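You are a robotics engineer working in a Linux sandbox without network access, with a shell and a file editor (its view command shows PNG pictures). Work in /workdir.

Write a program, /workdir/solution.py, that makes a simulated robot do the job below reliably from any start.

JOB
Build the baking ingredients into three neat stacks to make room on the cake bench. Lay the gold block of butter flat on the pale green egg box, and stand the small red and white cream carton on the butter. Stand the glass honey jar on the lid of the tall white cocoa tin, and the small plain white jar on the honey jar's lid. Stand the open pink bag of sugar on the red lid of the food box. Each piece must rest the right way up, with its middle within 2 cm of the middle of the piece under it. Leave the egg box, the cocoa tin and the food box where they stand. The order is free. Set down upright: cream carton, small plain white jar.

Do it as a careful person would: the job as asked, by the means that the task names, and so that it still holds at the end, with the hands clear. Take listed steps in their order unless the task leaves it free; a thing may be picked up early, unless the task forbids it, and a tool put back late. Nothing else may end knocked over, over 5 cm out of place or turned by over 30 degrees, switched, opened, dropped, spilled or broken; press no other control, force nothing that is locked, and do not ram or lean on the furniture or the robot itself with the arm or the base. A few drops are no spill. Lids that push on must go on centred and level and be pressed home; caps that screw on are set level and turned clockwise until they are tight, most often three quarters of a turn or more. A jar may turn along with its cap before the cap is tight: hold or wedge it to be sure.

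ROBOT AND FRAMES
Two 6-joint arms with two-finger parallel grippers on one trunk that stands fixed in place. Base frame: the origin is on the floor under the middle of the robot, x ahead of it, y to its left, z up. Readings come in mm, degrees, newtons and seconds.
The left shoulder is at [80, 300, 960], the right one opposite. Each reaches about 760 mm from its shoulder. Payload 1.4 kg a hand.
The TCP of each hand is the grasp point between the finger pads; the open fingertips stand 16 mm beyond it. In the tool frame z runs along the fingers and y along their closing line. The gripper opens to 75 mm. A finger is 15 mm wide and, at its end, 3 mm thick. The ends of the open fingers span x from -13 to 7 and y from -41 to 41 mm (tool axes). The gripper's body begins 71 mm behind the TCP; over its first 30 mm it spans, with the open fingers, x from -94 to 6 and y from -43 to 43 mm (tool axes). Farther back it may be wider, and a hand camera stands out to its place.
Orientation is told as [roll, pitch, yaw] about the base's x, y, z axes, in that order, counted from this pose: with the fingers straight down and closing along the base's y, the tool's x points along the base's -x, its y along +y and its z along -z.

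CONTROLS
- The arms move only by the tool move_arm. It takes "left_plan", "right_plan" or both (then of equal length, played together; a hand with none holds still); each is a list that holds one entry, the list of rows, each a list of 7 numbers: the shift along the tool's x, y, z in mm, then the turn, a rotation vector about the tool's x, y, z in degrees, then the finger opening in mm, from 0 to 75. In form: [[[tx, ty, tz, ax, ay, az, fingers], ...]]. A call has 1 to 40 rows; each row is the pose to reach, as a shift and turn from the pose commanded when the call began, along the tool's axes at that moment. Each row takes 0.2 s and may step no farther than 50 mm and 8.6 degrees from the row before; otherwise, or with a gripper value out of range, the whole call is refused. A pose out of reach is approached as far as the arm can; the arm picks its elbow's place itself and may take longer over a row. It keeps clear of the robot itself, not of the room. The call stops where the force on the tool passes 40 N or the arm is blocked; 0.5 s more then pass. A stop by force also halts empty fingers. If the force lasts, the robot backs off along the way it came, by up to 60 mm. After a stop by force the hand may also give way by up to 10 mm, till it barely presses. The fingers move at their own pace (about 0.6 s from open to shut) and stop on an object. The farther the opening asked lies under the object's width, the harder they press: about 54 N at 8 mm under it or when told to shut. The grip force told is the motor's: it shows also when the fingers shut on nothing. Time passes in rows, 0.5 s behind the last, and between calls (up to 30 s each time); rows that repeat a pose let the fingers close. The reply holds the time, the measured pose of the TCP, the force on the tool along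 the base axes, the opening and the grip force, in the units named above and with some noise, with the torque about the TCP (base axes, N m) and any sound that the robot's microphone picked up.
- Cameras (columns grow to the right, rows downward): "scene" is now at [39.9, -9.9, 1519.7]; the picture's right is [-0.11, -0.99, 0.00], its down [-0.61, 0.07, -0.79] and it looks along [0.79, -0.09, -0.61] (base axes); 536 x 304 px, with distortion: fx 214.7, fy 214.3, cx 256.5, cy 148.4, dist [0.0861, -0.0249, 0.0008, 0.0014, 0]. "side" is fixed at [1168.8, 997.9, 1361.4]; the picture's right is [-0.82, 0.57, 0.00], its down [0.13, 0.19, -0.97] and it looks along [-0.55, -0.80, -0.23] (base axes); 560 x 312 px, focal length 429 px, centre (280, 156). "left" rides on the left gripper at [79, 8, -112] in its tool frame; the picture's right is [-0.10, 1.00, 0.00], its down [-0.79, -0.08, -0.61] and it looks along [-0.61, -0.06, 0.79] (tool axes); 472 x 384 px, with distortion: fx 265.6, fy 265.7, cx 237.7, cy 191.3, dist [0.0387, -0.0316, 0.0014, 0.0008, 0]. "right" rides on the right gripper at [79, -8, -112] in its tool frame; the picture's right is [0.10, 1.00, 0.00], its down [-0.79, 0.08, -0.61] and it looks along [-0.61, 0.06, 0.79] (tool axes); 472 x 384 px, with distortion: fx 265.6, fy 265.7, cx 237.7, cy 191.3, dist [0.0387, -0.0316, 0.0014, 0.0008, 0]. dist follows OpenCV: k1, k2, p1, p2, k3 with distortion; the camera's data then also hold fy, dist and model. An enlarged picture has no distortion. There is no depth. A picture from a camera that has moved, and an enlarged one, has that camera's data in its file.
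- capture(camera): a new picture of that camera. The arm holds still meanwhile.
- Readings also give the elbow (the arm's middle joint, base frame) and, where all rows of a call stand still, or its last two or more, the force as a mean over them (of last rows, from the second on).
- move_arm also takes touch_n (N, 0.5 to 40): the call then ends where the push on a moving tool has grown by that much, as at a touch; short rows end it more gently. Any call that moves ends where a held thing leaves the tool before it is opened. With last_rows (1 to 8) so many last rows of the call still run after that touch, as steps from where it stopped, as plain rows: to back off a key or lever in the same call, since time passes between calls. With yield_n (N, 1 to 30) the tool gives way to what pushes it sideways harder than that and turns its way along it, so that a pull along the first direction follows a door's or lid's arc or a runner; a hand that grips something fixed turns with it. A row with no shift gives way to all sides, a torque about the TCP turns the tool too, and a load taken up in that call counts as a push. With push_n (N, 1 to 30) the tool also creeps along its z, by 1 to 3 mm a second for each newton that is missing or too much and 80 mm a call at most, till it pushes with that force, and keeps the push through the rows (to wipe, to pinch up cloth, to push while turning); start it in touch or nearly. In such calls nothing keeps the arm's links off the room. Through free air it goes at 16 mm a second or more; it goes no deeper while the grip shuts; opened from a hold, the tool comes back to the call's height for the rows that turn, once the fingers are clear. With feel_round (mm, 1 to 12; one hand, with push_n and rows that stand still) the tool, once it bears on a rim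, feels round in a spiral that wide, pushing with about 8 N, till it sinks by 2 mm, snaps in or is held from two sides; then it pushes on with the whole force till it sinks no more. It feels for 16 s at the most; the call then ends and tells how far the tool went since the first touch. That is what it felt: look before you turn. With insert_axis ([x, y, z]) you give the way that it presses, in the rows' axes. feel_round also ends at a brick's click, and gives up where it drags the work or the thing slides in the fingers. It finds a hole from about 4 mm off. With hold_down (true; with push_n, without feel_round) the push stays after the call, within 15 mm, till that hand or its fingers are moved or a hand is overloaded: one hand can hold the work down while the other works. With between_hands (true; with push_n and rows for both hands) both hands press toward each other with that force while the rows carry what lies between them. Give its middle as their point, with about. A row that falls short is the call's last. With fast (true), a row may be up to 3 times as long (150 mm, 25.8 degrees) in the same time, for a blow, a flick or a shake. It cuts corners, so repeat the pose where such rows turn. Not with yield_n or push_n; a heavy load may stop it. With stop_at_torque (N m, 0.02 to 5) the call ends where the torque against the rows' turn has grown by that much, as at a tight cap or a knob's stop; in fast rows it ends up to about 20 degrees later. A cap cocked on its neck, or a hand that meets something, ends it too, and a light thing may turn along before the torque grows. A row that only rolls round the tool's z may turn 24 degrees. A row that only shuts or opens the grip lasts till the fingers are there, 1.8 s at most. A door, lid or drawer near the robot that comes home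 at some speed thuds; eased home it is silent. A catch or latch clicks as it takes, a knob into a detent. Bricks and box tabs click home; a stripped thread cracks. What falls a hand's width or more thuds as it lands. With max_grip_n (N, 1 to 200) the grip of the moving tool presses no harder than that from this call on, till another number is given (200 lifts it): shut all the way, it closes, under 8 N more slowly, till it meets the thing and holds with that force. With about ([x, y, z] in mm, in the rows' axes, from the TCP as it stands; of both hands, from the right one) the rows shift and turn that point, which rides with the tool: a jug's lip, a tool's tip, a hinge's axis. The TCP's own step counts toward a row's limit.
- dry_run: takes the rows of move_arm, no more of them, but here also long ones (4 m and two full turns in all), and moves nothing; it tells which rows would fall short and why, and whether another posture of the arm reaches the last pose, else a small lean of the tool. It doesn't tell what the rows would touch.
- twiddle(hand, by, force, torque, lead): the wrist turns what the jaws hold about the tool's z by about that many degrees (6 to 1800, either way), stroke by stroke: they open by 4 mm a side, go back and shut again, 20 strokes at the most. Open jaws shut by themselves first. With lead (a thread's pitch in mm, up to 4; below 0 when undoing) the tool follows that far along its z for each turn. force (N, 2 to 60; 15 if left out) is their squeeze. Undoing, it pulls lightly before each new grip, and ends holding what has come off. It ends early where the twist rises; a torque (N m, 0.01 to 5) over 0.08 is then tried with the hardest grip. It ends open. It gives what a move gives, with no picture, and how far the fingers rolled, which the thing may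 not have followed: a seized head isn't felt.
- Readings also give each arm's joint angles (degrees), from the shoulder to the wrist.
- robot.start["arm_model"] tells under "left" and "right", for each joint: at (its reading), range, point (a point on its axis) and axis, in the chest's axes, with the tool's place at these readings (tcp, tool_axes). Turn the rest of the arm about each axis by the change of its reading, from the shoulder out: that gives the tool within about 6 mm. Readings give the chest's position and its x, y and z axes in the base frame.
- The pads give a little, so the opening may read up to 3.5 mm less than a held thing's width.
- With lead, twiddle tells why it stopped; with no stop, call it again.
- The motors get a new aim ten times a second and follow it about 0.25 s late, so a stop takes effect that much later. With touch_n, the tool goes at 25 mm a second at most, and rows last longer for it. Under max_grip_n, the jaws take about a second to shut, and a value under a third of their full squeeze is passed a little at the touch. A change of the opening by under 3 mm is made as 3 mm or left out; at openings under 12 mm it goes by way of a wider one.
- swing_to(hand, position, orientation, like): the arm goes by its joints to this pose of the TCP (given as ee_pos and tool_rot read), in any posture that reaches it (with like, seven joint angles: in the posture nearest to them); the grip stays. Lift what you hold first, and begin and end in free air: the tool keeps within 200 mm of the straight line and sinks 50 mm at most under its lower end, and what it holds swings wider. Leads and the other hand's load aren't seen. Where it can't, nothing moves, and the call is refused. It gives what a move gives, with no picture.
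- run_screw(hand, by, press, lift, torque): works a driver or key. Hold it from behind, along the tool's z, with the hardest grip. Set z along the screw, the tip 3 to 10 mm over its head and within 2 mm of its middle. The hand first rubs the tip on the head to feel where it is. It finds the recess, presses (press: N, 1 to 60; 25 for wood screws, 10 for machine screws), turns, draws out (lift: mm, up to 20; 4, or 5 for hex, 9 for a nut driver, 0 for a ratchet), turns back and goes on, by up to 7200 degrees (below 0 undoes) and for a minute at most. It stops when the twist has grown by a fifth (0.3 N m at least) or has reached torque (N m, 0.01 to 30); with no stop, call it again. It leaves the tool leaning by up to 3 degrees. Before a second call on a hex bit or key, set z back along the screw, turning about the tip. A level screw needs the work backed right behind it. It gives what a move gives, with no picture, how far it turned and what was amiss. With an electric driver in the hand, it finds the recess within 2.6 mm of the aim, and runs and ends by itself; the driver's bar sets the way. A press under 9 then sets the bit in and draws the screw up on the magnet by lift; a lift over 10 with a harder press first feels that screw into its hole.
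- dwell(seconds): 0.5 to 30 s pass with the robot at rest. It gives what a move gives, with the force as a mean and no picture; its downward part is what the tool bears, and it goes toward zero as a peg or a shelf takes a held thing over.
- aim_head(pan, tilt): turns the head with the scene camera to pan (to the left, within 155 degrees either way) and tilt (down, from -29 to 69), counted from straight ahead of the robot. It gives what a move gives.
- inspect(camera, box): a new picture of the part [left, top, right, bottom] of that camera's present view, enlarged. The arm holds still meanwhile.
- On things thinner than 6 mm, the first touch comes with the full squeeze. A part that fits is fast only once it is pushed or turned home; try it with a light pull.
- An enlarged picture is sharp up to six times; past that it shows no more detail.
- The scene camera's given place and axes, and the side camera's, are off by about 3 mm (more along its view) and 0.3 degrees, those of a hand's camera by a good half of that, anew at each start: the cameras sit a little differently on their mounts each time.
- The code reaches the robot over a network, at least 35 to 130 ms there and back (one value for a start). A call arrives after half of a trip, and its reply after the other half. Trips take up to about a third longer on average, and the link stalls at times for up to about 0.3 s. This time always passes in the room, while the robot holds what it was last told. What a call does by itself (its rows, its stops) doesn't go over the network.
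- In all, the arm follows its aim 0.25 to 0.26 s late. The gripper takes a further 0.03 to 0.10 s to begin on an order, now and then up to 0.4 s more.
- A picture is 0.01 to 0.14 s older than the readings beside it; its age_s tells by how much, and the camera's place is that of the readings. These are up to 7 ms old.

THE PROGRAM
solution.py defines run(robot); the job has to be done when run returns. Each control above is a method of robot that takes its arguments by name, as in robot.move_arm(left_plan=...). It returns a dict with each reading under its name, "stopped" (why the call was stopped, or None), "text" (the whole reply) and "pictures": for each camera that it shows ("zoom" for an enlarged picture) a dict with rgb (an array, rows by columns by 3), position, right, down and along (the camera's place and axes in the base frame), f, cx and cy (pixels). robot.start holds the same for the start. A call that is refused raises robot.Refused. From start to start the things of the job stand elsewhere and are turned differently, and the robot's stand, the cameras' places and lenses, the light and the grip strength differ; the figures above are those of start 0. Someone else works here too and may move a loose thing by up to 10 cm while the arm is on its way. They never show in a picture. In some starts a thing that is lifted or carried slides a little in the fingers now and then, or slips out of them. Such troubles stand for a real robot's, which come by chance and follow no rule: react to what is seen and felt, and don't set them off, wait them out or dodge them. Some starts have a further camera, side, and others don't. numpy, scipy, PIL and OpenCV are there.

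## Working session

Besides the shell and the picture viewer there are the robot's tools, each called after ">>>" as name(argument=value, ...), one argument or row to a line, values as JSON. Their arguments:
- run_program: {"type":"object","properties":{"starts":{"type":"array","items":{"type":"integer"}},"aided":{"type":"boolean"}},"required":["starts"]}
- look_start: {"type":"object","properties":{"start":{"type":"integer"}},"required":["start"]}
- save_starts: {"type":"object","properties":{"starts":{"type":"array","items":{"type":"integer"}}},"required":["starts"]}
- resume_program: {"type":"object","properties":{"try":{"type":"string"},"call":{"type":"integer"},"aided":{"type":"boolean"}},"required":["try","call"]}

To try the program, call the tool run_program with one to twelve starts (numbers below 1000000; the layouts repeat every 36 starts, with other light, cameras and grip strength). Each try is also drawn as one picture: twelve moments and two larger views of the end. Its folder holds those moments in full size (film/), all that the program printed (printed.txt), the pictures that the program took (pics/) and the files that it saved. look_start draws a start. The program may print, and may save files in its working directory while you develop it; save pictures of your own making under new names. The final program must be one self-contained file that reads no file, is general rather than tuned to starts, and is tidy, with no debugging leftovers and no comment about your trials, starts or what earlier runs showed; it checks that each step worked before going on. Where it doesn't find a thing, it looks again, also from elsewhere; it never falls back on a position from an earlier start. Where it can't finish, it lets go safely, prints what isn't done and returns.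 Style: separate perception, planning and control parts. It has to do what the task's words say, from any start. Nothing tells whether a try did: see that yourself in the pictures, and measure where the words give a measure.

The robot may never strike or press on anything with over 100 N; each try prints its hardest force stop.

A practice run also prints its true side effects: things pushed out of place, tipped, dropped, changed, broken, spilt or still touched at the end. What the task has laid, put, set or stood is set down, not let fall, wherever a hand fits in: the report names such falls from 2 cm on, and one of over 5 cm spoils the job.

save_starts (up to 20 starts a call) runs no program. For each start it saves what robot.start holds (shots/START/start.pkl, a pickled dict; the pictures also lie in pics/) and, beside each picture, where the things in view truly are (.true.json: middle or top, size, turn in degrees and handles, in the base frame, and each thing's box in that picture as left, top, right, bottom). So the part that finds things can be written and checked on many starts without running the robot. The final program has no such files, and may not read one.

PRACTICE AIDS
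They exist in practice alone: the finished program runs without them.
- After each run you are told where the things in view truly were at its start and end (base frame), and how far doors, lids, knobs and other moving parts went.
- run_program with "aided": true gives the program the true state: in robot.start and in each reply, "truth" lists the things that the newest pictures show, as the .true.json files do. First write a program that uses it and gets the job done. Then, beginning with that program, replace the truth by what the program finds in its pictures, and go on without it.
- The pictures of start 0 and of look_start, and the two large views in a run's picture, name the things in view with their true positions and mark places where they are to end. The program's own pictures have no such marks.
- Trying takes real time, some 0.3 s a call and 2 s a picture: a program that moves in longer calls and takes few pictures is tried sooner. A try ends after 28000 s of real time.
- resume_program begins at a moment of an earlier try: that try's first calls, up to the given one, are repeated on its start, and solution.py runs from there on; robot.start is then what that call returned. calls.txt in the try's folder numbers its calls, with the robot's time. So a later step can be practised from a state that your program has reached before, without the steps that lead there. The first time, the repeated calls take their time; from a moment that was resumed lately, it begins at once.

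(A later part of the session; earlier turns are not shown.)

```bash
cd /workdir && cat src/10_geometry.py src/20_things.py src/30_pictures.py src/40_colour.py src/42_outline.py
```

```text
"""Build the baking ingredients into three stacks.

Parts: geometry, the things, perception, planning, control, the job.
Lengths are in mm and angles in degrees. A stance is the pose of a hand as
(x, y, z, heading, lean, roll): lean 0 points the fingers down, lean 90 points them level
along the heading.
"""
import contextlib
import itertools
from dataclasses import dataclass, field, replace

import cv2
import numpy as np
from scipy.optimize import least_squares
from scipy.spatial.transform import Rotation

SIDES = {"left": 1, "right": -1}


class Trouble(Exception):
    """A step did not work."""


class Mishap(Trouble):
    """A step did not work because something slipped or was moved."""


# ======================================================================================
# Geometry
# ======================================================================================

X, Y, Z = np.eye(3)
FINGERS_DOWN = np.diag([-1.0, 1.0, -1.0])


def turn(axis, degrees):
    """Rotation matrices about one unit axis."""
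    angle = np.radians(degrees)[..., None, None]
    cross = np.cross(np.eye(3), axis)
    return np.eye(3) + np.sin(angle) * cross + (1 - np.cos(angle)) * (cross @ cross)


def frame(position, rotation=np.eye(3)):
    position = np.asarray(position, float)
    result = np.zeros(np.broadcast_shapes(position.shape[:-1], rotation.shape[:-2]) + (4, 4))
    result[..., :3, :3], result[..., :3, 3], result[..., 3, 3] = rotation, position, 1
    return result


def nudge(six):
    """The frame of a shift followed by a rotation vector."""
    return frame(six[:3], Rotation.from_rotvec(six[3:], degrees=True).as_matrix())


def six_of(frames):
    turns = Rotation.from_matrix(frames[..., :3, :3]).as_rotvec(degrees=True)
    return np.concatenate([frames[..., :3, 3], turns], axis=-1)


def carry(frames, points):
    """Points given in each of the frames, in the frames' parent."""
    return points @ np.swapaxes(frames[..., :3, :3], -1, -2) + frames[..., None, :3, 3]


def stance_frames(stances):
    stances = np.asarray(stances, float)
    heading, lean, roll = np.moveaxis(stances[..., 3:], -1, 0)
    return frame(stances[..., :3], turn(Z, heading) @ turn(Y, -lean) @ FINGERS_DOWN @ turn(Z, roll))


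def direction(degrees):
    return np.stack([np.cos(np.radians(degrees)), np.sin(np.radians(degrees))], axis=-1)


def bearing(vectors):
    return np.degrees(np.arctan2(vectors[..., 1], vectors[..., 0]))


def wrap(degrees, period=360):
    return (degrees + period / 2) % period - period / 2


def length(vectors):
    return np.linalg.norm(vectors, axis=-1)


def unit(vectors):
    return vectors / np.maximum(length(vectors), 1e-9)[..., None]


class Kinematics:
    """One arm as its motors see it: a turning pillar, three hinges in a plane, and a wrist."""

    def __init__(self, model, chest):
        used = [i for i, (low, high) in enumerate(model["range"]) if high > low]
        self.used = used
        self.at = np.array(model["at"])[used]
        self.limits = np.array(model["range"])[used]
        self.points = carry(chest, np.array(model["point"])[used])
        self.axes = unit(np.array(model["axis"])[used] @ chest[:3, :3].T)
        tool_axes = Rotation.from_matrix(np.array(model["tool_axes"]).T).as_matrix()
        self.tool = chest @ frame(model["tcp"], tool_axes)

        pillar, shoulder, elbow, wrist, swing, roll = self.points
        crossing = swing + self.axes[4] * ((roll - swing) @ self.axes[4])
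        self.pillar = pillar[:2]
        self.shoulder = np.array([shoulder[2], length(shoulder[:2] - self.pillar)])
        self.crossing = carry(np.linalg.inv(self.tool), crossing[None])
        self.links = length(np.diff([shoulder, elbow, wrist, crossing], axis=0))
        self.signs = np.sign([self.axes[0, 2], 1, 1, 1, -self.axes[4] @ self.tool[:3, 0],
                              -self.axes[5] @ self.tool[:3, 2]])
        self.zero = self.at - self.signs * self._angles(self.tool)[0]

    def _chain(self, joints):
        """How each link has moved from the model's posture."""
        moves = []
        for i, (point, axis) in enumerate(zip(self.points, self.axes)):
            rotation = turn(axis, joints[..., i] - self.at[i])
            moves.append(frame(point - rotation @ point, rotation))
        return list(itertools.accumulate(moves, np.matmul))

    def forward(self, joints):
        return self._chain(joints)[-1] @ self.tool

    def skeleton(self, joints):
        """Where the joints are."""
        return np.concatenate([carry(link, point[None]) for link, point in zip(self._chain(joints), self.points)], -2)

    def levers(self, joints, point):
        """For each joint, the lever of a weight that hangs at a point of the tool."""
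        chain = self._chain(joints)
        axes = np.stack([link[..., :3, :3] @ axis for link, axis in zip(chain, self.axes)], -2)
        return np.cross(axes, carry(chain[-1] @ self.tool, point[None]) - self.skeleton(joints))[..., 2]

    def inverse(self, frames):
        """Joint angles, and by how many mm the arm could stretch further."""
        angles, slack = self._angles(frames)
        return self.zero + self.signs * angles, slack

    def _angles(self, frames):
        upper, fore, link = self.links
        crossing = carry(frames, self.crossing)[..., 0, :]
        out = crossing[..., :2] - self.pillar
        yaw = bearing(out)
        hand = turn(Z, -yaw) @ frames[..., :3, :3] @ FINGERS_DOWN
        pitch = bearing(hand[..., [2, 0], 2])
        swing = -np.degrees(np.arcsin(np.clip(hand[..., 1, 2], -1, 1)))
        roll = bearing(hand[..., 1, [1, 0]])
        span = np.stack([crossing[..., 2], length(out)], -1) + link * direction(pitch) - self.shoulder
        reach = length(span)

        def corner(a, b, opposite):
            return np.degrees(np.arccos(np.clip((a * a + b * b - opposite ** 2) / (2 * a * b), -1, 1)))

        lift = bearing(span) - corner(upper, reach, fore)
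        bend = 180 - corner(upper, fore, reach)
        return np.stack([yaw, lift, bend, pitch - lift - bend, swing, roll], -1), upper + fore - reach


class ArmModel:
    """The kinematics with what the motors miss: joint errors, droop, and the seats of the arm and its camera."""

    SPREAD = np.array([0.6, 0.5, 0.6, 2.8, 1.5, 2.0,     # joint offsets
                       0.4, 0.8, 0.4, 0.4, 0.5, 0.3,     # their growth over 100 degrees
                       12.0, 6.0, 4.0, 0.15, 0.2, 0.05,  # seat of the arm
                       1.2, 1.2, 2.2, 0.17, 0.17, 0.17,  # seat of the hand camera
                       0.1])                             # droop of the wrist
    LEAN, DROOP = -0.85, 0.38
    PLAY = np.array([0.17, 0.03, 0.02, 0.03, 0.08, 0.06])

    def __init__(self, kinematics, errors=np.zeros(len(SPREAD))):
        self.kinematics = kinematics
        self.offsets, self.growth = errors[:6], errors[6:12] / 100
        foot = kinematics.points[0]
        self.seat = frame(foot, turn(Y, self.LEAN)) @ nudge(errors[12:18]) @ frame(-foot)
        self.camera_seat, self.droop = nudge(errors[18:24]), self.DROOP + errors[24]

    def _offsets(self, joints, frames):
        lever = np.sum(frames[..., :2, 2] * unit(frames[..., :2, 3] - self.kinematics.pillar), axis=-1)
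        return self.offsets + self.growth * (joints - self.kinematics.at) + self.droop * lever[..., None] * np.eye(6)[3]

    def correction(self, joints, play):
        """The frame that takes read poses to true ones in this posture."""
        read = self.kinematics.forward(joints)
        true = self.seat @ self.kinematics.forward(joints + play + self._offsets(joints, read))
        return true @ np.linalg.inv(read)

    def solve(self, frames):
        """The readings of the joints that truly put the tool there, and the room that is left."""
        joints, slack = self.kinematics.inverse(np.linalg.inv(self.seat) @ frames)
        joints = joints - self._offsets(joints, frames)
        low, high = self.kinematics.limits.T
        to_limit = np.minimum(joints - low, high - joints).min(axis=-1)
        return joints, np.minimum(slack, 3 * to_limit)


# ======================================================================================
# The things
# ======================================================================================

COUNTER_Z, COUNTER_THICKNESS = 910.0, 30.0
WELL_CENTRED = 13.0


@dataclass(frozen=True, eq=False)
class Kind:
    """A thing as level outlines from foot to top, and the ways in which it may be held."""

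    name: str
    rings: tuple          # (height, half length, half width, corner radius, colour up to the next ring)
    symmetry: float       # the turn after which it looks the same; 0 if round
    label: tuple = ()     # half length and half width of a label on top
    crumple: tuple = ()   # how far a paper rim strays outward and upward, in even steps round it
    blank: bool = False   # whether its side shows nothing to follow
    weight: float = 0.0   # newtons, roughly
    squeeze: float = 0.0
    grip_heights: tuple = ()
    grip_backs: tuple = (0,)

    @property
    def outlines(self):
        return np.array([ring[:4] for ring in self.rings], float)

    @property
    def height(self):
        return self.rings[-1][0]

    @property
    def footprint(self):
        return self.outlines[np.argmax(self.outlines[:, 2]), 1:]

    def width_at(self, height):
        return 2 * np.interp(height, self.outlines[:, 0], self.outlines[:, 2])


def round_rings(*rings):
    return tuple((height, radius, radius, radius, colour) for height, radius, colour in rings)


BUTTER = Kind("butter", ((0, 49.5, 30, 2, "gold"), (39.5, 49.5, 30, 2, "gold")), 180,
              weight=2.4, squeeze=30, grip_heights=(22, 26), grip_backs=(0, 10, 20, 30))
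EGG_BOX = Kind("egg box", ((0, 62, 38, 18, None), (34, 72, 47, 10, None), (34.1, 78, 53, 1, "green"),
                           (36, 78, 53, 1, "green"), (36.1, 76, 52, 12, "green"), (64, 71.5, 47.5, 14, "green"),
                           (70, 64.5, 40.5, 10, "green")), 180, label=(58, 35))
CARTON = Kind("cream carton", ((0, 27.5, 27.5, 2, "print"), (123.5, 27.5, 27.5, 2, "red"),
                               (123.6, 12.5, 12.5, 12.5, "gold"), (136, 12.5, 12.5, 12.5, "gold")), 90,
              weight=3.9, squeeze=40, grip_heights=(75, 90, 100))
COCOA_TIN = Kind("cocoa tin", round_rings((0, 38.5, "white"), (111.5, 38.5, "gold"), (111.6, 41.5, "gold"),
                                          (128.5, 41.5, "gold")), 0)
HONEY_JAR = Kind("honey jar", round_rings((0, 32, "amber"), (5, 34, "glass"), (53, 34, "amber"), (67, 34, "amber"),
                                          (84, 27, "gold"), (84.1, 29.5, "gold"), (98, 29.5, "gold")), 0,
                 weight=5.8, squeeze=50, grip_heights=(50, 58))
SMALL_JAR = Kind("small jar", round_rings((0, 25.5, "white"), (57, 25.5, "white"), (57.1, 29, "white"),
                                          (70, 29, "plain")), 0,
                 blank=True, weight=1.4, squeeze=35, grip_heights=(35, 27, 45, 61))
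FOOD_BOX = Kind("food box", ((0, 74, 38, 15, None), (50, 78, 42, 18, "red"), (50.1, 84, 48.5, 28, "red"),
                             (64, 84, 48.5, 28, "red"), (68, 80, 44.5, 24, "red")), 180)
SUGAR = Kind("bag of sugar", ((0, 41.5, 25.5, 12, "pink"), (10, 45, 29.5, 14, "pink"), (60, 46, 32, 15, "pink"),
                              (112, 45, 31.9, 17, "pink"), (143.5, 41.5, 30, 16, "white")), 180,
             crumple=((-3, -1, 4, 2, -1, -2, -3, -2, -1, 4, 4, 3, 3, 4, 4, 2, 0, 0),
                      (-1, 7, 3, -3, -6, -5, -3, 4, 7, 1, -6, -5, 1, 5, 7, 3, -2, -7)),
             weight=10.0, squeeze=50, grip_heights=(75, 85, 95), grip_backs=(0, 10, 18))

KINDS = (FOOD_BOX, CARTON, SUGAR, COCOA_TIN, HONEY_JAR, BUTTER, EGG_BOX, SMALL_JAR)
RESTS_ON = {SUGAR: FOOD_BOX, BUTTER: EGG_BOX, CARTON: BUTTER, HONEY_JAR: COCOA_TIN, SMALL_JAR: HONEY_JAR}


def outline_distance(points, half_length, half_width, corner):
    """Signed distance from a rectangle with rounded corners."""
    u = np.abs(points[..., 0]) - half_length + corner
    v = np.abs(points[..., 1]) - half_width + corner
    return np.hypot(np.maximum(u, 0), np.maximum(v, 0)) + np.minimum(np.maximum(u, v), 0) - corner


def outline_points(half_length, half_width, corner, per_side=5, per_corner=9):
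    """Points round a rectangle with rounded corners, anticlockwise."""
    signs = np.array([[1, 1], [-1, 1], [-1, -1], [1, -1]])
    centres = signs * [half_length - corner + 0.01, half_width - corner + 0.01]
    arcs = [centre + corner * direction(90 * i + np.linspace(0, 90, per_corner)) for i, centre in enumerate(centres)]
    sides = [np.linspace(arcs[i][-1], arcs[(i + 1) % 4][0], per_side + 1)[1:-1] for i in range(4)]
    return np.concatenate([part for pair in zip(arcs, sides) for part in pair])


@dataclass(frozen=True, eq=False)
class Thing:
    """A thing and the frame of the middle of its foot."""

    kind: Kind
    pose: np.ndarray

    @staticmethod
    def standing(kind, xy, yaw, foot=COUNTER_Z):
        return Thing(kind, frame([xy[0], xy[1], foot], turn(Z, yaw)))

    @property
    def xy(self):
        return self.pose[:2, 3]

    @property
    def yaw(self):
        return float(bearing(self.pose[:2, 0]))

    @property
    def foot(self):
        return self.pose[2, 3]

    @property
    def top(self):
        return self.foot + self.kind.height

    @property
    def middle(self):
        return self.pose[:3, 3] + self.pose[:3, 2] * self.kind.height / 2

    def turned(self, degrees):
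        return Thing(self.kind, self.pose @ frame(np.zeros(3), turn(Z, degrees)))

    def local(self, points):
        return (points - self.pose[:3, 3]) @ self.pose[:3, :3]

    def contains(self, points, depth):
        points = self.local(points)
        height, outlines = points[..., 2], self.kind.outlines
        sizes = (np.interp(height, outlines[:, 0], outlines[:, i]) for i in (1, 2, 3))
        return (outline_distance(points, *sizes) < -depth) & (height > depth) & (height < self.kind.height - depth)

    def distance(self, points):
        """Distance from the upright prism round the thing."""
        points = self.local(points)
        beside = outline_distance(points, *self.kind.footprint)
        beyond = np.abs(points[..., 2] - self.kind.height / 2) - self.kind.height / 2
        return np.hypot(np.maximum(beside, 0), np.maximum(beyond, 0)) + np.minimum(np.maximum(beside, beyond), 0)


@dataclass
class Bench:
    """What is known of the counter: its front edge as x = edge[0] + edge[1] * y, and the things on it."""

    edge: np.ndarray
    things: dict = field(default_factory=dict)

    def depth(self, points):
        """How far behind the front edge."""
        return points[..., 0] - self.edge[0] - self.edge[1] * points[..., 1]

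    def distance(self, points):
        """Distance from the counter or the nearest thing."""
        counter = np.hypot(np.minimum(self.depth(points), 0), np.maximum(points[..., 2] - COUNTER_Z, 0))
< truncated lines 349-403 >
...array(data["rgb"])
        valid = np.full(rgb.shape[:2], 255, np.uint8)
        focal, centre = data["f"], np.array([data["cx"], data["cy"]]) - 0.5
        if "dist" in data:
            lens = np.array([[focal, 0, centre[0]], [0, data["fy"], centre[1]], [0, 0, 1]])
            ideal = np.array([[focal, 0, centre[0]], [0, focal, centre[1]], [0, 0, 1]])
            rgb, valid = (cv2.undistort(image, lens, np.array(data["dist"]), None, ideal) for image in (rgb, valid))
        axes = Rotation.from_matrix(np.array([data["right"], data["down"], data["along"]]).T).as_matrix()
        return Picture(rgb, frame(data["position"], axes), focal, centre, valid == 255)

    @property
    def eye(self):
        return self.pose[:3, 3]

    def project(self, points):
        """Pixels of points; those behind the camera land far outside."""
        local = (points - self.eye) @ self.pose[:3, :3]
        pixels = self.focal * local[..., :2] / np.maximum(local[..., 2:], 1.0) + self.centre
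        return np.where(local[..., 2:] > 1.0, np.clip(pixels, -1e4, 1e4), -1e4)

    def rays(self, pixels):
        """Lines of sight in the camera's own axes."""
        return np.concatenate([(pixels - self.centre) / self.focal, np.ones(pixels.shape[:-1] + (1,))], -1)

    def sees(self, pixels):
        return sample(self.valid.view(np.uint8), pixels) > 0

    def without_spheres(self, centres, radii):
        valid = self.valid.astype(np.uint8)
        depths = (centres - self.eye) @ self.pose[:3, 2]
        sizes = self.focal * radii * length(centres - self.eye) / np.maximum(depths, 50) ** 2
        for pixel, size in zip(self.project(centres).astype(int).tolist(), sizes):
            cv2.circle(valid, pixel, int(size) + 1, 0, -1)
        return replace(self, valid=valid > 0)

    def from_above(self, image, points):
        """An image of this picture's size, spread over a level grid of points."""
        origin = points[0, 0]
        local = self.pose[:3, :3].T @ np.array([points[0, 1] - origin, points[1, 0] - origin, origin - self.eye]).T
        to_pixels = np.vstack([self.focal * local[:2] + np.outer(self.centre, local[2]), local[2]])
        rows, columns = points.shape[:2]
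        ahead = np.arange(columns) * local[2, 0] + np.arange(rows)[:, None] * local[2, 1] + local[2, 2] > 1
        spread = cv2.warpPerspective(image, to_pixels, (columns, rows), flags=cv2.INTER_LINEAR | cv2.WARP_INVERSE_MAP)
        spread[~ahead] = 0
        return spread


def sample(image, pixels):
    """The image at these pixels, zero outside it."""
    flat = pixels.reshape(-1, 2).astype(np.float32)
    padded = np.pad(flat, ((0, 1024 - len(flat) % 1024), (0, 0))).reshape(-1, 1024, 2)
    values = cv2.remap(image, padded, None, cv2.INTER_LINEAR)
    return values.reshape((-1,) + image.shape[2:])[:len(flat)].reshape(pixels.shape[:-1] + image.shape[2:])


def blur(image, sigma):
    return cv2.GaussianBlur(image, (0, 0), sigma)


def grid(xs, ys, z):
    x, y = np.meshgrid(xs, ys, indexing="ij")
    return np.stack([x, y, np.full(x.shape, z)], -1)


def stitch(tiles):
    """Join enlarged parts of one camera's view into one picture."""
    focal = np.median([tile.focal for tile in tiles])
    corners = np.array([tile.rays(np.array([[0, 0], tile.valid.shape[::-1]]))[:, :2] for tile in tiles]) * focal
    low, high = corners[:, 0].min(0), corners[:, 1].max(0)
    size = tuple(int(n) for n in np.ceil(high - low))
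    total = np.zeros(size[::-1] + (4,), np.float32)
    for tile in tiles:
        scale = focal / tile.focal
        shift = -low - scale * tile.centre
        rows, columns = (np.minimum(np.arange(n), np.arange(n)[::-1]) for n in tile.valid.shape)
        weight = np.outer(rows, columns).astype(np.float32)[..., None]
        layer = np.concatenate([tile.rgb * weight, weight], -1)
        total += cv2.warpAffine(layer, np.array([[scale, 0, shift[0]], [0, scale, shift[1]]]), size)
    rgb = np.clip(total[..., :3] / np.maximum(total[..., 3:], 1e-3) + 0.5, 0, 255).astype(np.uint8)
    return Picture(rgb, tiles[0].pose, focal, -low, total[..., 3] > 50)


# ======================================================================================
# Perception: colours
# ======================================================================================

COLOURS = ("red", "gold", "pink", "green", "white", "plain", "amber", "print", "label", "shiny", "glass")
COUNTER_TINT = np.array([0.08, 0.0, -0.12])


def ramp(values, zero, one):
    return np.clip((values - zero) / (one - zero), 0, 1)


def roughness(image):
    """How much the image's slope varies in the calmest patch that each pixel is part of."""
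    slopes = [cv2.Sobel(blur(image, 1.1), -1, *order, scale=1 / 8) for order in ((1, 0), (0, 1))]
    variance = sum(cv2.blur(slope * slope, (7, 7)) - cv2.blur(slope, (7, 7)) ** 2 for slope in slopes)
    return cv2.erode(np.sqrt(np.maximum(variance, 0)), cv2.getStructuringElement(cv2.MORPH_ELLIPSE, (13, 13)))


def colour_cast(picture):
    """A camera's gains for red, green and blue, judged by the counter."""
    pixels = picture.project(grid(np.arange(480, 760, 8), np.arange(-480, 420, 8), COUNTER_Z))
    seen = sample(picture.rgb, pixels)[picture.sees(pixels)] + 12.0
    if len(seen) < 200:
        return np.ones(3)
    return np.exp(np.median(np.log(seen / seen[:, 1:2]), axis=0) - COUNTER_TINT)


class View:
    """A picture, and how well each of its pixels suits each of the COLOURS."""

    def __init__(self, picture, cast=np.ones(3)):
        self.picture = picture
        rgb = picture.rgb.astype(np.float32)
        self.tint = blur(cv2.cvtColor(rgb / 255, cv2.COLOR_RGB2Lab), 0.7) * np.float32([1, 1.5, 1.5])
        r, g, b = cv2.split(np.log((blur(rgb, 0.8) + 12) / np.float32(cast)))
        warm, cool = r - g, b - g
        ruddy = warm + 0.55 * cool  # stays the same under warmer or cooler light
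        lit = ramp(np.maximum(r, g), np.log(55), np.log(95))
        red = ramp(warm, 0.35, 0.55) * ramp(cool, -0.55, -0.35)
        gold = ramp(-cool - 1.8 * warm, 0.08, 0.25)
        orange = ramp(warm, 0.14, 0.24) * ramp(cool, -0.28, -0.42)
        pink = ramp(warm, 0.1, 0.2) * ramp(cool, -0.02, 0.06) * ramp(warm, 0.8, 0.6)
        green = ramp(ruddy, -0.025, -0.065) * ramp(warm, -0.24, -0.16) * ramp(cool, -0.35, -0.25) * lit
        white = ramp(np.abs(warm), 0.13, 0.05) * ramp(np.abs(cool), 0.16, 0.06) * ramp(g, np.log(90), np.log(150))
        plain = white * ramp(roughness(b), 0.0045, 0.002)
        amber = ramp(ruddy, 0.06, 0.2) * ramp(g, np.log(170), np.log(120))
        glare = ramp(g, np.log(225), np.log(250))
        mixed = ((white, red), (white * (1 - green), orange), (gold, plain, glare), (white, amber, orange))
        layers = [red, gold, pink, green, white, plain, amber] + [np.max(parts, axis=0) for parts in mixed]
        self.colours = np.stack([np.uint8(255 * layer) for layer in layers], -1)

    def suits(self, pixels, colours):
        """How well each pixel suits its colour, from 0 to 1."""
        rows, columns = self.picture.valid.shape
        column, row = np.moveaxis((pixels + 0.5).astype(int), -1, 0)
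        return self.colours[np.clip(row, 0, rows - 1), np.clip(column, 0, columns - 1), colours] / np.float32(255)


# ======================================================================================
# Perception: fitting a thing's outline to pictures
# ======================================================================================

class Surface:
    """A kind's surface as bands of small faces."""

    def __init__(self, kind):
        rings = [np.pad(outline_points(*ring[1:4]), ((0, 0), (0, 1)), constant_values=ring[0]) for ring in kind.rings]
        self.corners = np.array([rings[0] * Z] + rings + [rings[-1] * Z])
        for strays, way in zip(kind.crumple, (unit(rings[-1] * [1, 1, 0]), Z)):
            bearings = np.linspace(0, 360, len(strays), endpoint=False)
            self.corners[-2] += np.interp(bearing(rings[-1]), bearings, strays, period=360)[:, None] * way
        self.along = np.roll(self.corners, -1, axis=1) - self.corners
        self.middles = self.corners + self.along / 2
        self.centres = (self.middles[:-1] + self.middles[1:]) / 2
        self.areas = np.cross(self.along[:-1] + self.along[1:], np.diff(self.middles, axis=0)) / 2
        self.colours = [None] + [ring[4] for ring in kind.rings]
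        self.label = kind.label
        self.swatches = [self._swatch(band) for band, colour in enumerate(self.colours)
                         if colour and length(self.areas[band]).sum() > 700]

    def _swatch(self, band, count=21):
        """Points spread evenly over a band, the area that each stands for, and their colour."""
        sizes = np.cumsum(length(self.areas[band]))
        faces = np.searchsorted(sizes, sizes[-1] * (np.arange(count) + 0.5) / count)
        on_top = band == len(self.colours) - 1
        shares = np.resize([0.1, 0.28, 0.6] if on_top else [0.2, 0.5, 0.8], count)[:, None]
        points = self.middles[band, faces] * (1 - shares) + self.middles[band + 1, faces] * shares
        colour = self.colours[band]
        if on_top:
            colour = "label" if self.label else "shiny" if colour == "gold" else colour
        return points, unit(self.areas[band, faces]) * sizes[-1] / count, COLOURS.index(colour)

    def edges(self, eye):
        """Pieces of the edges that face an eye: middle, span, a point inside, the colour inside."""
        facing = np.sum(self.areas * (eye - self.centres), axis=-1) > 0
        pieces = []
        for band, colour in enumerate(self.colours):
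            if colour is None:
                continue
            for ring, other in ((band, band - 1), (band + 1, band + 1)):
                if other == len(self.colours):
                    continue
                stands_out = self.colours[other] != colour and colour not in ("print", "glass")
                for j in np.flatnonzero(facing[band] & (stands_out | ~facing[other])):
                    pieces.append((self.middles[ring, j], self.along[ring, j], self.centres[band, j], colour))
            for j in np.flatnonzero(facing[band] != np.roll(facing[band], 1)):
                foot, span = self.corners[band, j], self.corners[band + 1, j] - self.corners[band, j]
                count = int(length(span) / 7)
                for point in foot + span * (np.arange(count)[:, None] + 0.5) / max(count, 1):
                    pieces.append((point, span / count, point * Z, colour))
        if self.label and facing[-1].all():
            rim = np.pad(outline_points(*self.label, 0.1, 10, 2), ((0, 0), (0, 1)), constant_values=self.corners[-1, 0, 2])
            for a, b in zip(rim, np.roll(rim, -1, axis=0)):
                pieces.append(((a + b) / 2, b - a, a * Z, "label"))
        pieces = [piece for piece in pieces if length(piece[1]) > 1]
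        middles, spans, insides, colours = zip(*pieces)
        return np.array(middles), np.array(spans), np.array(insides), np.array([COLOURS.index(c) for c in colours])


SURFACES = {kind: Surface(kind) for kind in KINDS}


def hidden(points, eye, things):
    """Which points lie behind one of the things."""
    steps = np.r_[2:20:2, 20:330:8][:, None, None]
    sight = points + unit(eye - points) * np.minimum(steps, length(eye - points)[:, None])
    result = np.zeros(len(points), bool)
    for thing in things:
        result |= thing.contains(sight, 0.7).any(axis=0)
    return result


def edge_profiles(thing, view, others, reach):
    """The thing's visible edge points, and how well each shift across the edge suits the picture."""
    picture = view.picture
    middles, spans, insides, colours = SURFACES[thing.kind].edges(thing.local(picture.eye))
    points, ends, insides = (carry(thing.pose, p) for p in (middles, middles + spans / 2, insides))
    pixels = picture.project(points)
    half = picture.project(ends) - pixels
    outward = unit(half[:, ::-1] * [1, -1])
    outward *= np.sign(np.sum(outward * (pixels - picture.project(insides)), axis=-1))[:, None]
    scale = picture.focal / length(thing.middle - picture.eye)
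    keep = picture.sees(pixels) & (length(half) < 100) & ~hidden(points, picture.eye, [thing] + others)

    step = max(0.5, 0.35 * scale)
    shifts = step * np.arange(-int(reach * scale / step) - 8, int(reach * scale / step) + 9)
    lines = (pixels[keep, None, None] + outward[keep, None, None] * shifts[:, None, None]
             + half[keep, None, None] * np.array([-0.6, 0, 0.6])[:, None])
    tint = sample(view.tint, lines).mean(axis=2)
    contrast = length(np.roll(tint, -2, axis=1) - np.roll(tint, 2, axis=1))
    own = view.suits(lines, colours[keep, None, None]).mean(axis=2)
    inner, outer = (sum(np.roll(own, way * n, axis=1) for n in (3, 5)) / 2 for way in (1, -1))
    profiles = contrast / (contrast + 25) * (0.25 + 0.25 * inner + np.clip(inner - outer, 0, 1))
    profiles *= picture.sees(lines[:, :, 1])
    profiles[:, :5] = profiles[:, -5:] = 0
    return points[keep], outward[keep] / step, profiles.astype(np.float32), 2 * length(half[keep]) / scale, step / scale


def fit_outline(thing, views, others, motions, spans):
    """Move a thing by up to `spans` of each motion to where its edges suit the views best.

    Gives the moved thing and the mean match of its edges.
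    """
    motions, spans = np.array(motions, float), np.array(spans, float)
    trials = np.array(list(itertools.product(np.linspace(-1, 1, 13), repeat=len(spans))))
    quality = 0.0
    for shrink in (1, 3.5, 12):
        centre = thing.pose[:3, 3]
        moves = trials * spans / shrink
        reach = 1.6 * spans.max() / shrink + 1
        scores, seen = np.zeros(len(moves)), 0.0
        for view in views:
            points, outward, profiles, weights, resolution = edge_profiles(thing, view, others, reach)
            if len(points) == 0:
                continue
            moved = points + motions[:, None, :3] + np.cross(np.radians(motions[:, None, 3:]), points - centre)
            rates = np.sum((view.picture.project(moved) - view.picture.project(points)) * outward, axis=-1)
            slack = int(spans.max() / shrink / 12 / resolution)
            profiles = cv2.dilate(profiles, np.ones((1, 2 * slack + 1)))
            columns = moves @ rates + profiles.shape[1] // 2
            scores += sample(profiles, np.stack([columns, np.broadcast_to(np.arange(len(points)), columns.shape)], -1)) @ weights
            seen += weights.sum()
        if seen == 0:
            return thing, 0.0
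        best = np.argmax(scores / seen - 1e-3 * length(trials))
        thing = Thing(thing.kind, frame(centre) @ nudge(moves[best] @ motions) @ frame(-centre) @ thing.pose)
        quality = scores[best] / seen
    return thing, quality


def fit_standing(thing, views, others, span):
    """Fit place and turn of a thing that stands on its foot."""
    count = 3 if thing.kind.symmetry else 2
    return fit_outline(thing, views, others, np.eye(6)[[0, 1, 5]][:count], [span] * count)
```

```bash
cd /workdir && cat src/44_find.py src/50_calib.py
```

```text
# ======================================================================================
# Perception: finding the things
# ======================================================================================

def free_sight(picture, things):
    """For each pixel, how far one can see before one of the things comes in the way."""
    sight = picture.valid * np.float32(5000)
    for thing in sorted(things, key=lambda thing: -length(thing.middle - picture.eye)):
        pixels = picture.project(carry(thing.pose, SURFACES[thing.kind].corners.reshape(-1, 3)))
        if np.abs(pixels).max() < 5000:
            cv2.fillConvexPoly(sight, cv2.convexHull(pixels.round().astype(np.int32)), length(thing.middle - picture.eye))
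    return sight * picture.valid


def colours_in(view, kind, poses, others):
    """For many poses of a kind, how well a view shows its colours there and not round about, and what share of it."""
    picture = view.picture
    sight = free_sight(picture, others)
    eyes = carry(np.linalg.inv(poses), picture.eye[None])
    total = weights = seen = whole = 1e-6
    for points, areas, colour in SURFACES[kind].swatches:
        pixels = picture.project(carry(poses, points))
        facing = np.maximum(np.sum(unit(eyes - points) * areas, axis=-1), 0)
        shown = facing * (sample(sight, pixels) > length(eyes - Z * kind.height / 2))
        area = shown.sum(axis=-1) + 1e-6
        match = np.sum(view.suits(pixels, colour) * shown, axis=-1) / area
        total, weights = total + np.sqrt(area) * np.log(0.1 + 0.9 * match), weights + np.sqrt(area)
        seen, whole = seen + area, whole + facing.sum(axis=-1)
    around = np.pad(outline_points(*kind.footprint + 9, 3, 3), ((0, 0), (0, 1)), constant_values=kind.height)
    spill = view.suits(picture.project(carry(poses, around)), COLOURS.index(kind.rings[-1][4])).mean(axis=-1)
    return np.exp(total / weights) * (1 - 0.7 * spill), seen / whole


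def colour_match(kind, poses, views, others):
    """The views' common verdict on the colours at many poses; what none of them shows counts as a poor match."""
    total, weights = np.full(len(poses), 0.01), np.full(len(poses), 0.1)
    for view in views:
        pixels = view.picture.project(poses[:, :3, 3] + Z * kind.height / 2)
        inside = np.all((pixels > 0) & (pixels < view.picture.valid.shape[::-1]), axis=-1)
        if inside.any():
            match, share = colours_in(view, kind, poses[inside], others)
            total[inside] += match * share ** 2
            weights[inside] += share ** 2
    return total / weights


def clearest(thing, views, others, count=5):
    """The views that show most of a thing."""
    def clarity(view):
        scale = view.picture.focal / length(thing.middle - view.picture.eye)
        return colours_in(view, thing.kind, thing.pose[None], others)[1][0] * min(scale, 0.8)

    return views if len(views) <= count else sorted(views, key=clarity)[-count:]


def likely_poses(kind, places, yaw_step, views, others, count):
    """The best-coloured poses of a kind standing at the places, well apart."""
    poses = frame(places[:, None], turn(Z, np.arange(0, kind.symmetry or 1, yaw_step))).reshape(-1, 4, 4)
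    scores = colour_match(kind, poses, views, others)
    result = []
    least = max(0.15, 0.55 * scores.max(initial=0))
    while len(result) < count and scores.max(initial=0) > least:
        best = poses[np.argmax(scores)]
        result.append(Thing(kind, best))
        alike = np.abs(wrap(bearing(poses[:, :2, 0]) - result[-1].yaw, kind.symmetry or 1)) < 50
        scores[alike & (length(poses[:, :3, 3] - best[:3, 3]) < 0.9 * kind.footprint[1])] = 0
    return result


def belief(thing, views, others, span=9):
    """The thing fitted to the views, and how much its edges and colours speak for it."""
    views = clearest(thing, views, others)
    ways_round = (thing, thing.turned(180)) if thing.kind.crumple else (thing,)
    thing, edges = max((fit_standing(way, views, others, span) for way in ways_round), key=lambda fit: fit[1])
    return thing, edges * colour_match(thing.kind, thing.pose[None], views, others)[0]


def find(kind, places, views, others):
    """The likeliest pose of a kind at one of the places, and the belief in it."""
    for other in others:
        places = places[other.distance(places + Z * 15) > min(kind.footprint[1] - 12, 14)]
    near = np.zeros(len(places), bool)
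    for guess in likely_poses(kind, places, 45, views, others, 24):
        near |= length(places - guess.pose[:3, 3]) < 16
    found = [belief(guess, views, others, 16) for guess in likely_poses(kind, places[near], 10, views, others, 10)]
    if not found:
        return None, 0.0
    if kind.symmetry:
        best = max(found, key=lambda pair: pair[1])[0]
        found += [belief(best.turned(yaw), views, others, 16) for yaw in (-25, 0, 25, 45)]
    return belief(max(found, key=lambda pair: pair[1])[0], views, others, 6)


def likeness(thing, before, after, others):
    """How alike two views from the same place show a thing, from -1 to 1; None if too little of it shows in both."""
    picture = after.picture
    hull = cv2.convexHull(picture.project(carry(thing.pose, SURFACES[thing.kind].corners.reshape(-1, 3))).round().astype(np.int32))
    rows, columns = np.nonzero(cv2.polylines(cv2.fillConvexPoly(np.zeros(picture.valid.shape, np.uint8), hull, 1), [hull], True, 1, 7))
    points = carry(picture.pose, 100 * picture.rays(np.stack([columns, rows], -1)))
    details, shown = [], True
    for view in (before, after):
        pixels = view.picture.project(points)
        shown &= sample(cv2.erode(free_sight(view.picture, others), np.ones((9, 9))), pixels) > length(thing.middle - picture.eye)
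        details.append(np.tanh(sample(view.tint - cv2.blur(view.tint, (11, 11)), pixels) / 8))
    if np.sum(shown) < max(0.2 * cv2.contourArea(hull), 50):
        return None
    a, b = (detail[shown].ravel() for detail in details)
    return a @ b / (length(a) * length(b) + 1e-6)


def find_edge(picture):
    """The counter's front edge as x = a + b * y: the line along which its tan colour begins."""
    xs, ys = np.arange(250.0, 620), np.arange(-520.0, 420, 4)
    r, _, b = cv2.split(np.log(picture.from_above(blur(picture.rgb.astype(np.float32), 1.0), grid(xs, ys, COUNTER_Z)) + 25))
    rise = np.clip(cv2.Sobel(blur(r - b, 2.5), -1, 0, 1, scale=1 / 8), -0.03, 0.03)
    lines = grid(xs, np.linspace(-0.15, 0.15, 61), 0).reshape(-1, 3)
    rows = lines[:, :1] + lines[:, 1:2] * ys - xs[0]
    support = sample(rise, np.stack([np.broadcast_to(np.arange(len(ys)), rows.shape), rows], -1)).mean(axis=1)
    x, slope, _ = lines[np.argmax(support)]
    front_face = COUNTER_THICKNESS * max(x - picture.eye[0], 0) / (picture.eye[2] - COUNTER_Z)
    return np.array([x + front_face, slope])


def slide_between(before, after, bench):
    """By how much a held piece has slid down; each of the two is a picture and where the piece should be in it."""
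    slides = np.arange(-8, 61)
    strips = []
    for picture, held in (before, after):
        half_length, half_width, _ = held.kind.outlines[1, 1:]
        side = grid(np.arange(-65.0, held.kind.height + 15), np.linspace(-0.55, 0.55, 15) * half_width, -half_length)
        points = carry(held.pose, side[..., ::-1])
        pixels = picture.project(points)
        change = np.gradient(sample(np.log(blur(picture.rgb.astype(np.float32), 1.5) + 25), pixels), axis=0)
        seen = cv2.erode(np.uint8(picture.sees(pixels) & ~bench.edge_hides(points, picture.eye)), np.ones((3, 1)))
        if held.kind.blank or seen[65:-15].sum(axis=0).mean() < 25:
            return 0
        strips.append((np.tanh(change / 0.08) * seen[..., None]).reshape(len(side), -1))
    own = strips[0][60:-10]
    shifted_strips = np.array([strips[1][60 - slide:][:len(own)] for slide in slides])
    scores = np.sum(shifted_strips * own, axis=(1, 2)) / np.sqrt(np.sum(shifted_strips ** 2, axis=(1, 2)) + 1)
    return slides[np.argmax(scores * (1 - np.abs(slides) / 300))]


# ======================================================================================
# Perception: where the hands truly are, from the grain of the counter
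# ======================================================================================

class Grain:
    """The counter's speckled top as the scene camera sees it, to place the hand cameras by."""

    STEP, PATCH = 1.25, 16
    POINTS = grid(np.arange(330, 1000, STEP), np.arange(-720, 560, STEP), COUNTER_Z)

    def __init__(self, picture):
        self.map, _ = self._from_above(picture)

    def _from_above(self, picture):
        grey, seen = (picture.from_above(image.astype(np.float32), self.POINTS)
                      for image in (cv2.cvtColor(picture.rgb, cv2.COLOR_RGB2GRAY), picture.valid))
        seen = (seen > 0.99).astype(np.float32)
        fine, coarse = (blur(grey * seen, sigma) / np.maximum(blur(seen, sigma), 1e-3) for sigma in (1.0, 5.5))
        return np.clip(fine - coarse, -25, 25) * seen, seen > 0

    def match(self, picture, search):
        """Specks of the counter that the picture shows too, and its lines of sight to them."""
        view, seen = self._from_above(picture)
        half, reach = self.PATCH, int(search / self.STEP)
        usable = cv2.erode(seen.astype(np.uint8), np.ones((2 * half + 1,) * 2), borderValue=0) > 0
        near = length(self.POINTS[::half, ::half] - picture.eye) < 2.8 * (picture.eye[2] - COUNTER_Z)
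        here, there = [], []
        for i, j in np.argwhere(usable[::half, ::half] & near) * half:
            top, left = max(i - half - reach, 0), max(j - half - reach, 0)
            score = cv2.matchTemplate(self.map[top:i + half + reach + 1, left:j + half + reach + 1],
                                      view[i - half:i + half + 1, j - half:j + half + 1], cv2.TM_CCOEFF_NORMED)
            row, column = np.unravel_index(np.argmax(score), score.shape)
            if score[row, column] > 0.45 and 0 < row < score.shape[0] - 1 and 0 < column < score.shape[1] - 1:
                fraction = [peak_offset(score[row - 1:row + 2, column]), peak_offset(score[row, column - 1:column + 2])]
                here.append(self.POINTS[i, j])
                there.append(self.POINTS[top + row + half, left + column + half] + self.STEP * np.r_[fraction, 0])
        if len(here) < 12:
            return np.zeros((2, 0, 3))
        here, there = np.array(here), np.array(there)
        _, agree = cv2.findHomography(here[:, :2], there[:, :2], cv2.RANSAC, 1.2 + search / 50)
        agree = np.zeros(len(here), bool) if agree is None else agree.ravel() > 0
        return there[agree], picture.rays(picture.project(here[agree]))


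def peak_offset(three):
    return 0.5 * (three[0] - three[2]) / min(three[0] - 2 * three[1] + three[2], -1e-6)


@dataclass
class Sighting:
    """A hand camera's picture, placed as the motors read it."""

    picture: Picture
    joints: np.ndarray
    play: np.ndarray

    def true_pose(self, model):
        return model.correction(self.joints, self.play) @ self.picture.pose @ model.camera_seat

    def true_picture(self, model):
        return replace(self.picture, pose=self.true_pose(model))


class Calibration:
    """Fits the errors of one arm so that its camera agrees with the scene camera on the counter."""

    ENOUGH_SPECKS, FIRST_SEARCH = 28, 65
    ROUGHNESS = np.array([0.5, 0.5, 0.5, 0.1, 0.1, 0.1])  # of a single pose about the model

    def __init__(self, kinematics, grain):
        self.kinematics, self.grain = kinematics, grain
        self.errors = np.zeros(len(ArmModel.SPREAD))
        self.fixes = []

    @property
    def model(self):
        return ArmModel(self.kinematics, self.errors)

    def add_all(self, sightings):
        """Take in the pictures that the camera can be placed by, the clearest first."""
        ranked = sorted(sightings, key=lambda s: -len(self.grain.match(s.true_picture(self.model), self.FIRST_SEARCH)[0]))
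        for sighting in [sighting for sighting in ranked if not self._add(sighting)]:
            self._add(sighting)

    def _add(self, sighting):
        picture = sighting.true_picture(self.model)
        for search in (20, 5) if self.fixes else (self.FIRST_SEARCH, 15, 5):
            specks, rays = self.grain.match(picture, search)
            if len(specks) < (self.ENOUGH_SPECKS if self.fixes else 2 * self.ENOUGH_SPECKS):
                return False
            pose, covariance = self._place_camera(picture, specks, rays)
            picture = replace(picture, pose=pose)
        whitener = np.linalg.inv(np.linalg.cholesky(4 * covariance + np.diag(self.ROUGHNESS ** 2)))
        self.fixes.append((sighting, np.linalg.inv(pose), whitener))
        self.errors = least_squares(self._misfits, self.errors, x_scale=ArmModel.SPREAD, loss="soft_l1",
                                    f_scale=3, max_nfev=10, xtol=2e-3).x
        return True

    @staticmethod
    def _place_camera(picture, specks, rays):
        def misfits(six):
            local = carry(np.linalg.inv(picture.pose @ nudge(six)), specks)
            return np.r_[picture.focal * (local[:, :2] / local[:, 2:] - rays[:, :2]).ravel(), six / 30]

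        fit = least_squares(misfits, np.zeros(6), loss="soft_l1", f_scale=0.4, max_nfev=20)
        return picture.pose @ nudge(fit.x), np.linalg.inv(fit.jac.T @ fit.jac) * np.mean(fit.fun ** 2)

    def _misfits(self, errors):
        model = ArmModel(self.kinematics, errors)
        return np.concatenate([errors / ArmModel.SPREAD]
                              + [whitener @ six_of(to_fix @ sighting.true_pose(model))
                                 for sighting, to_fix, whitener in self.fixes])
```

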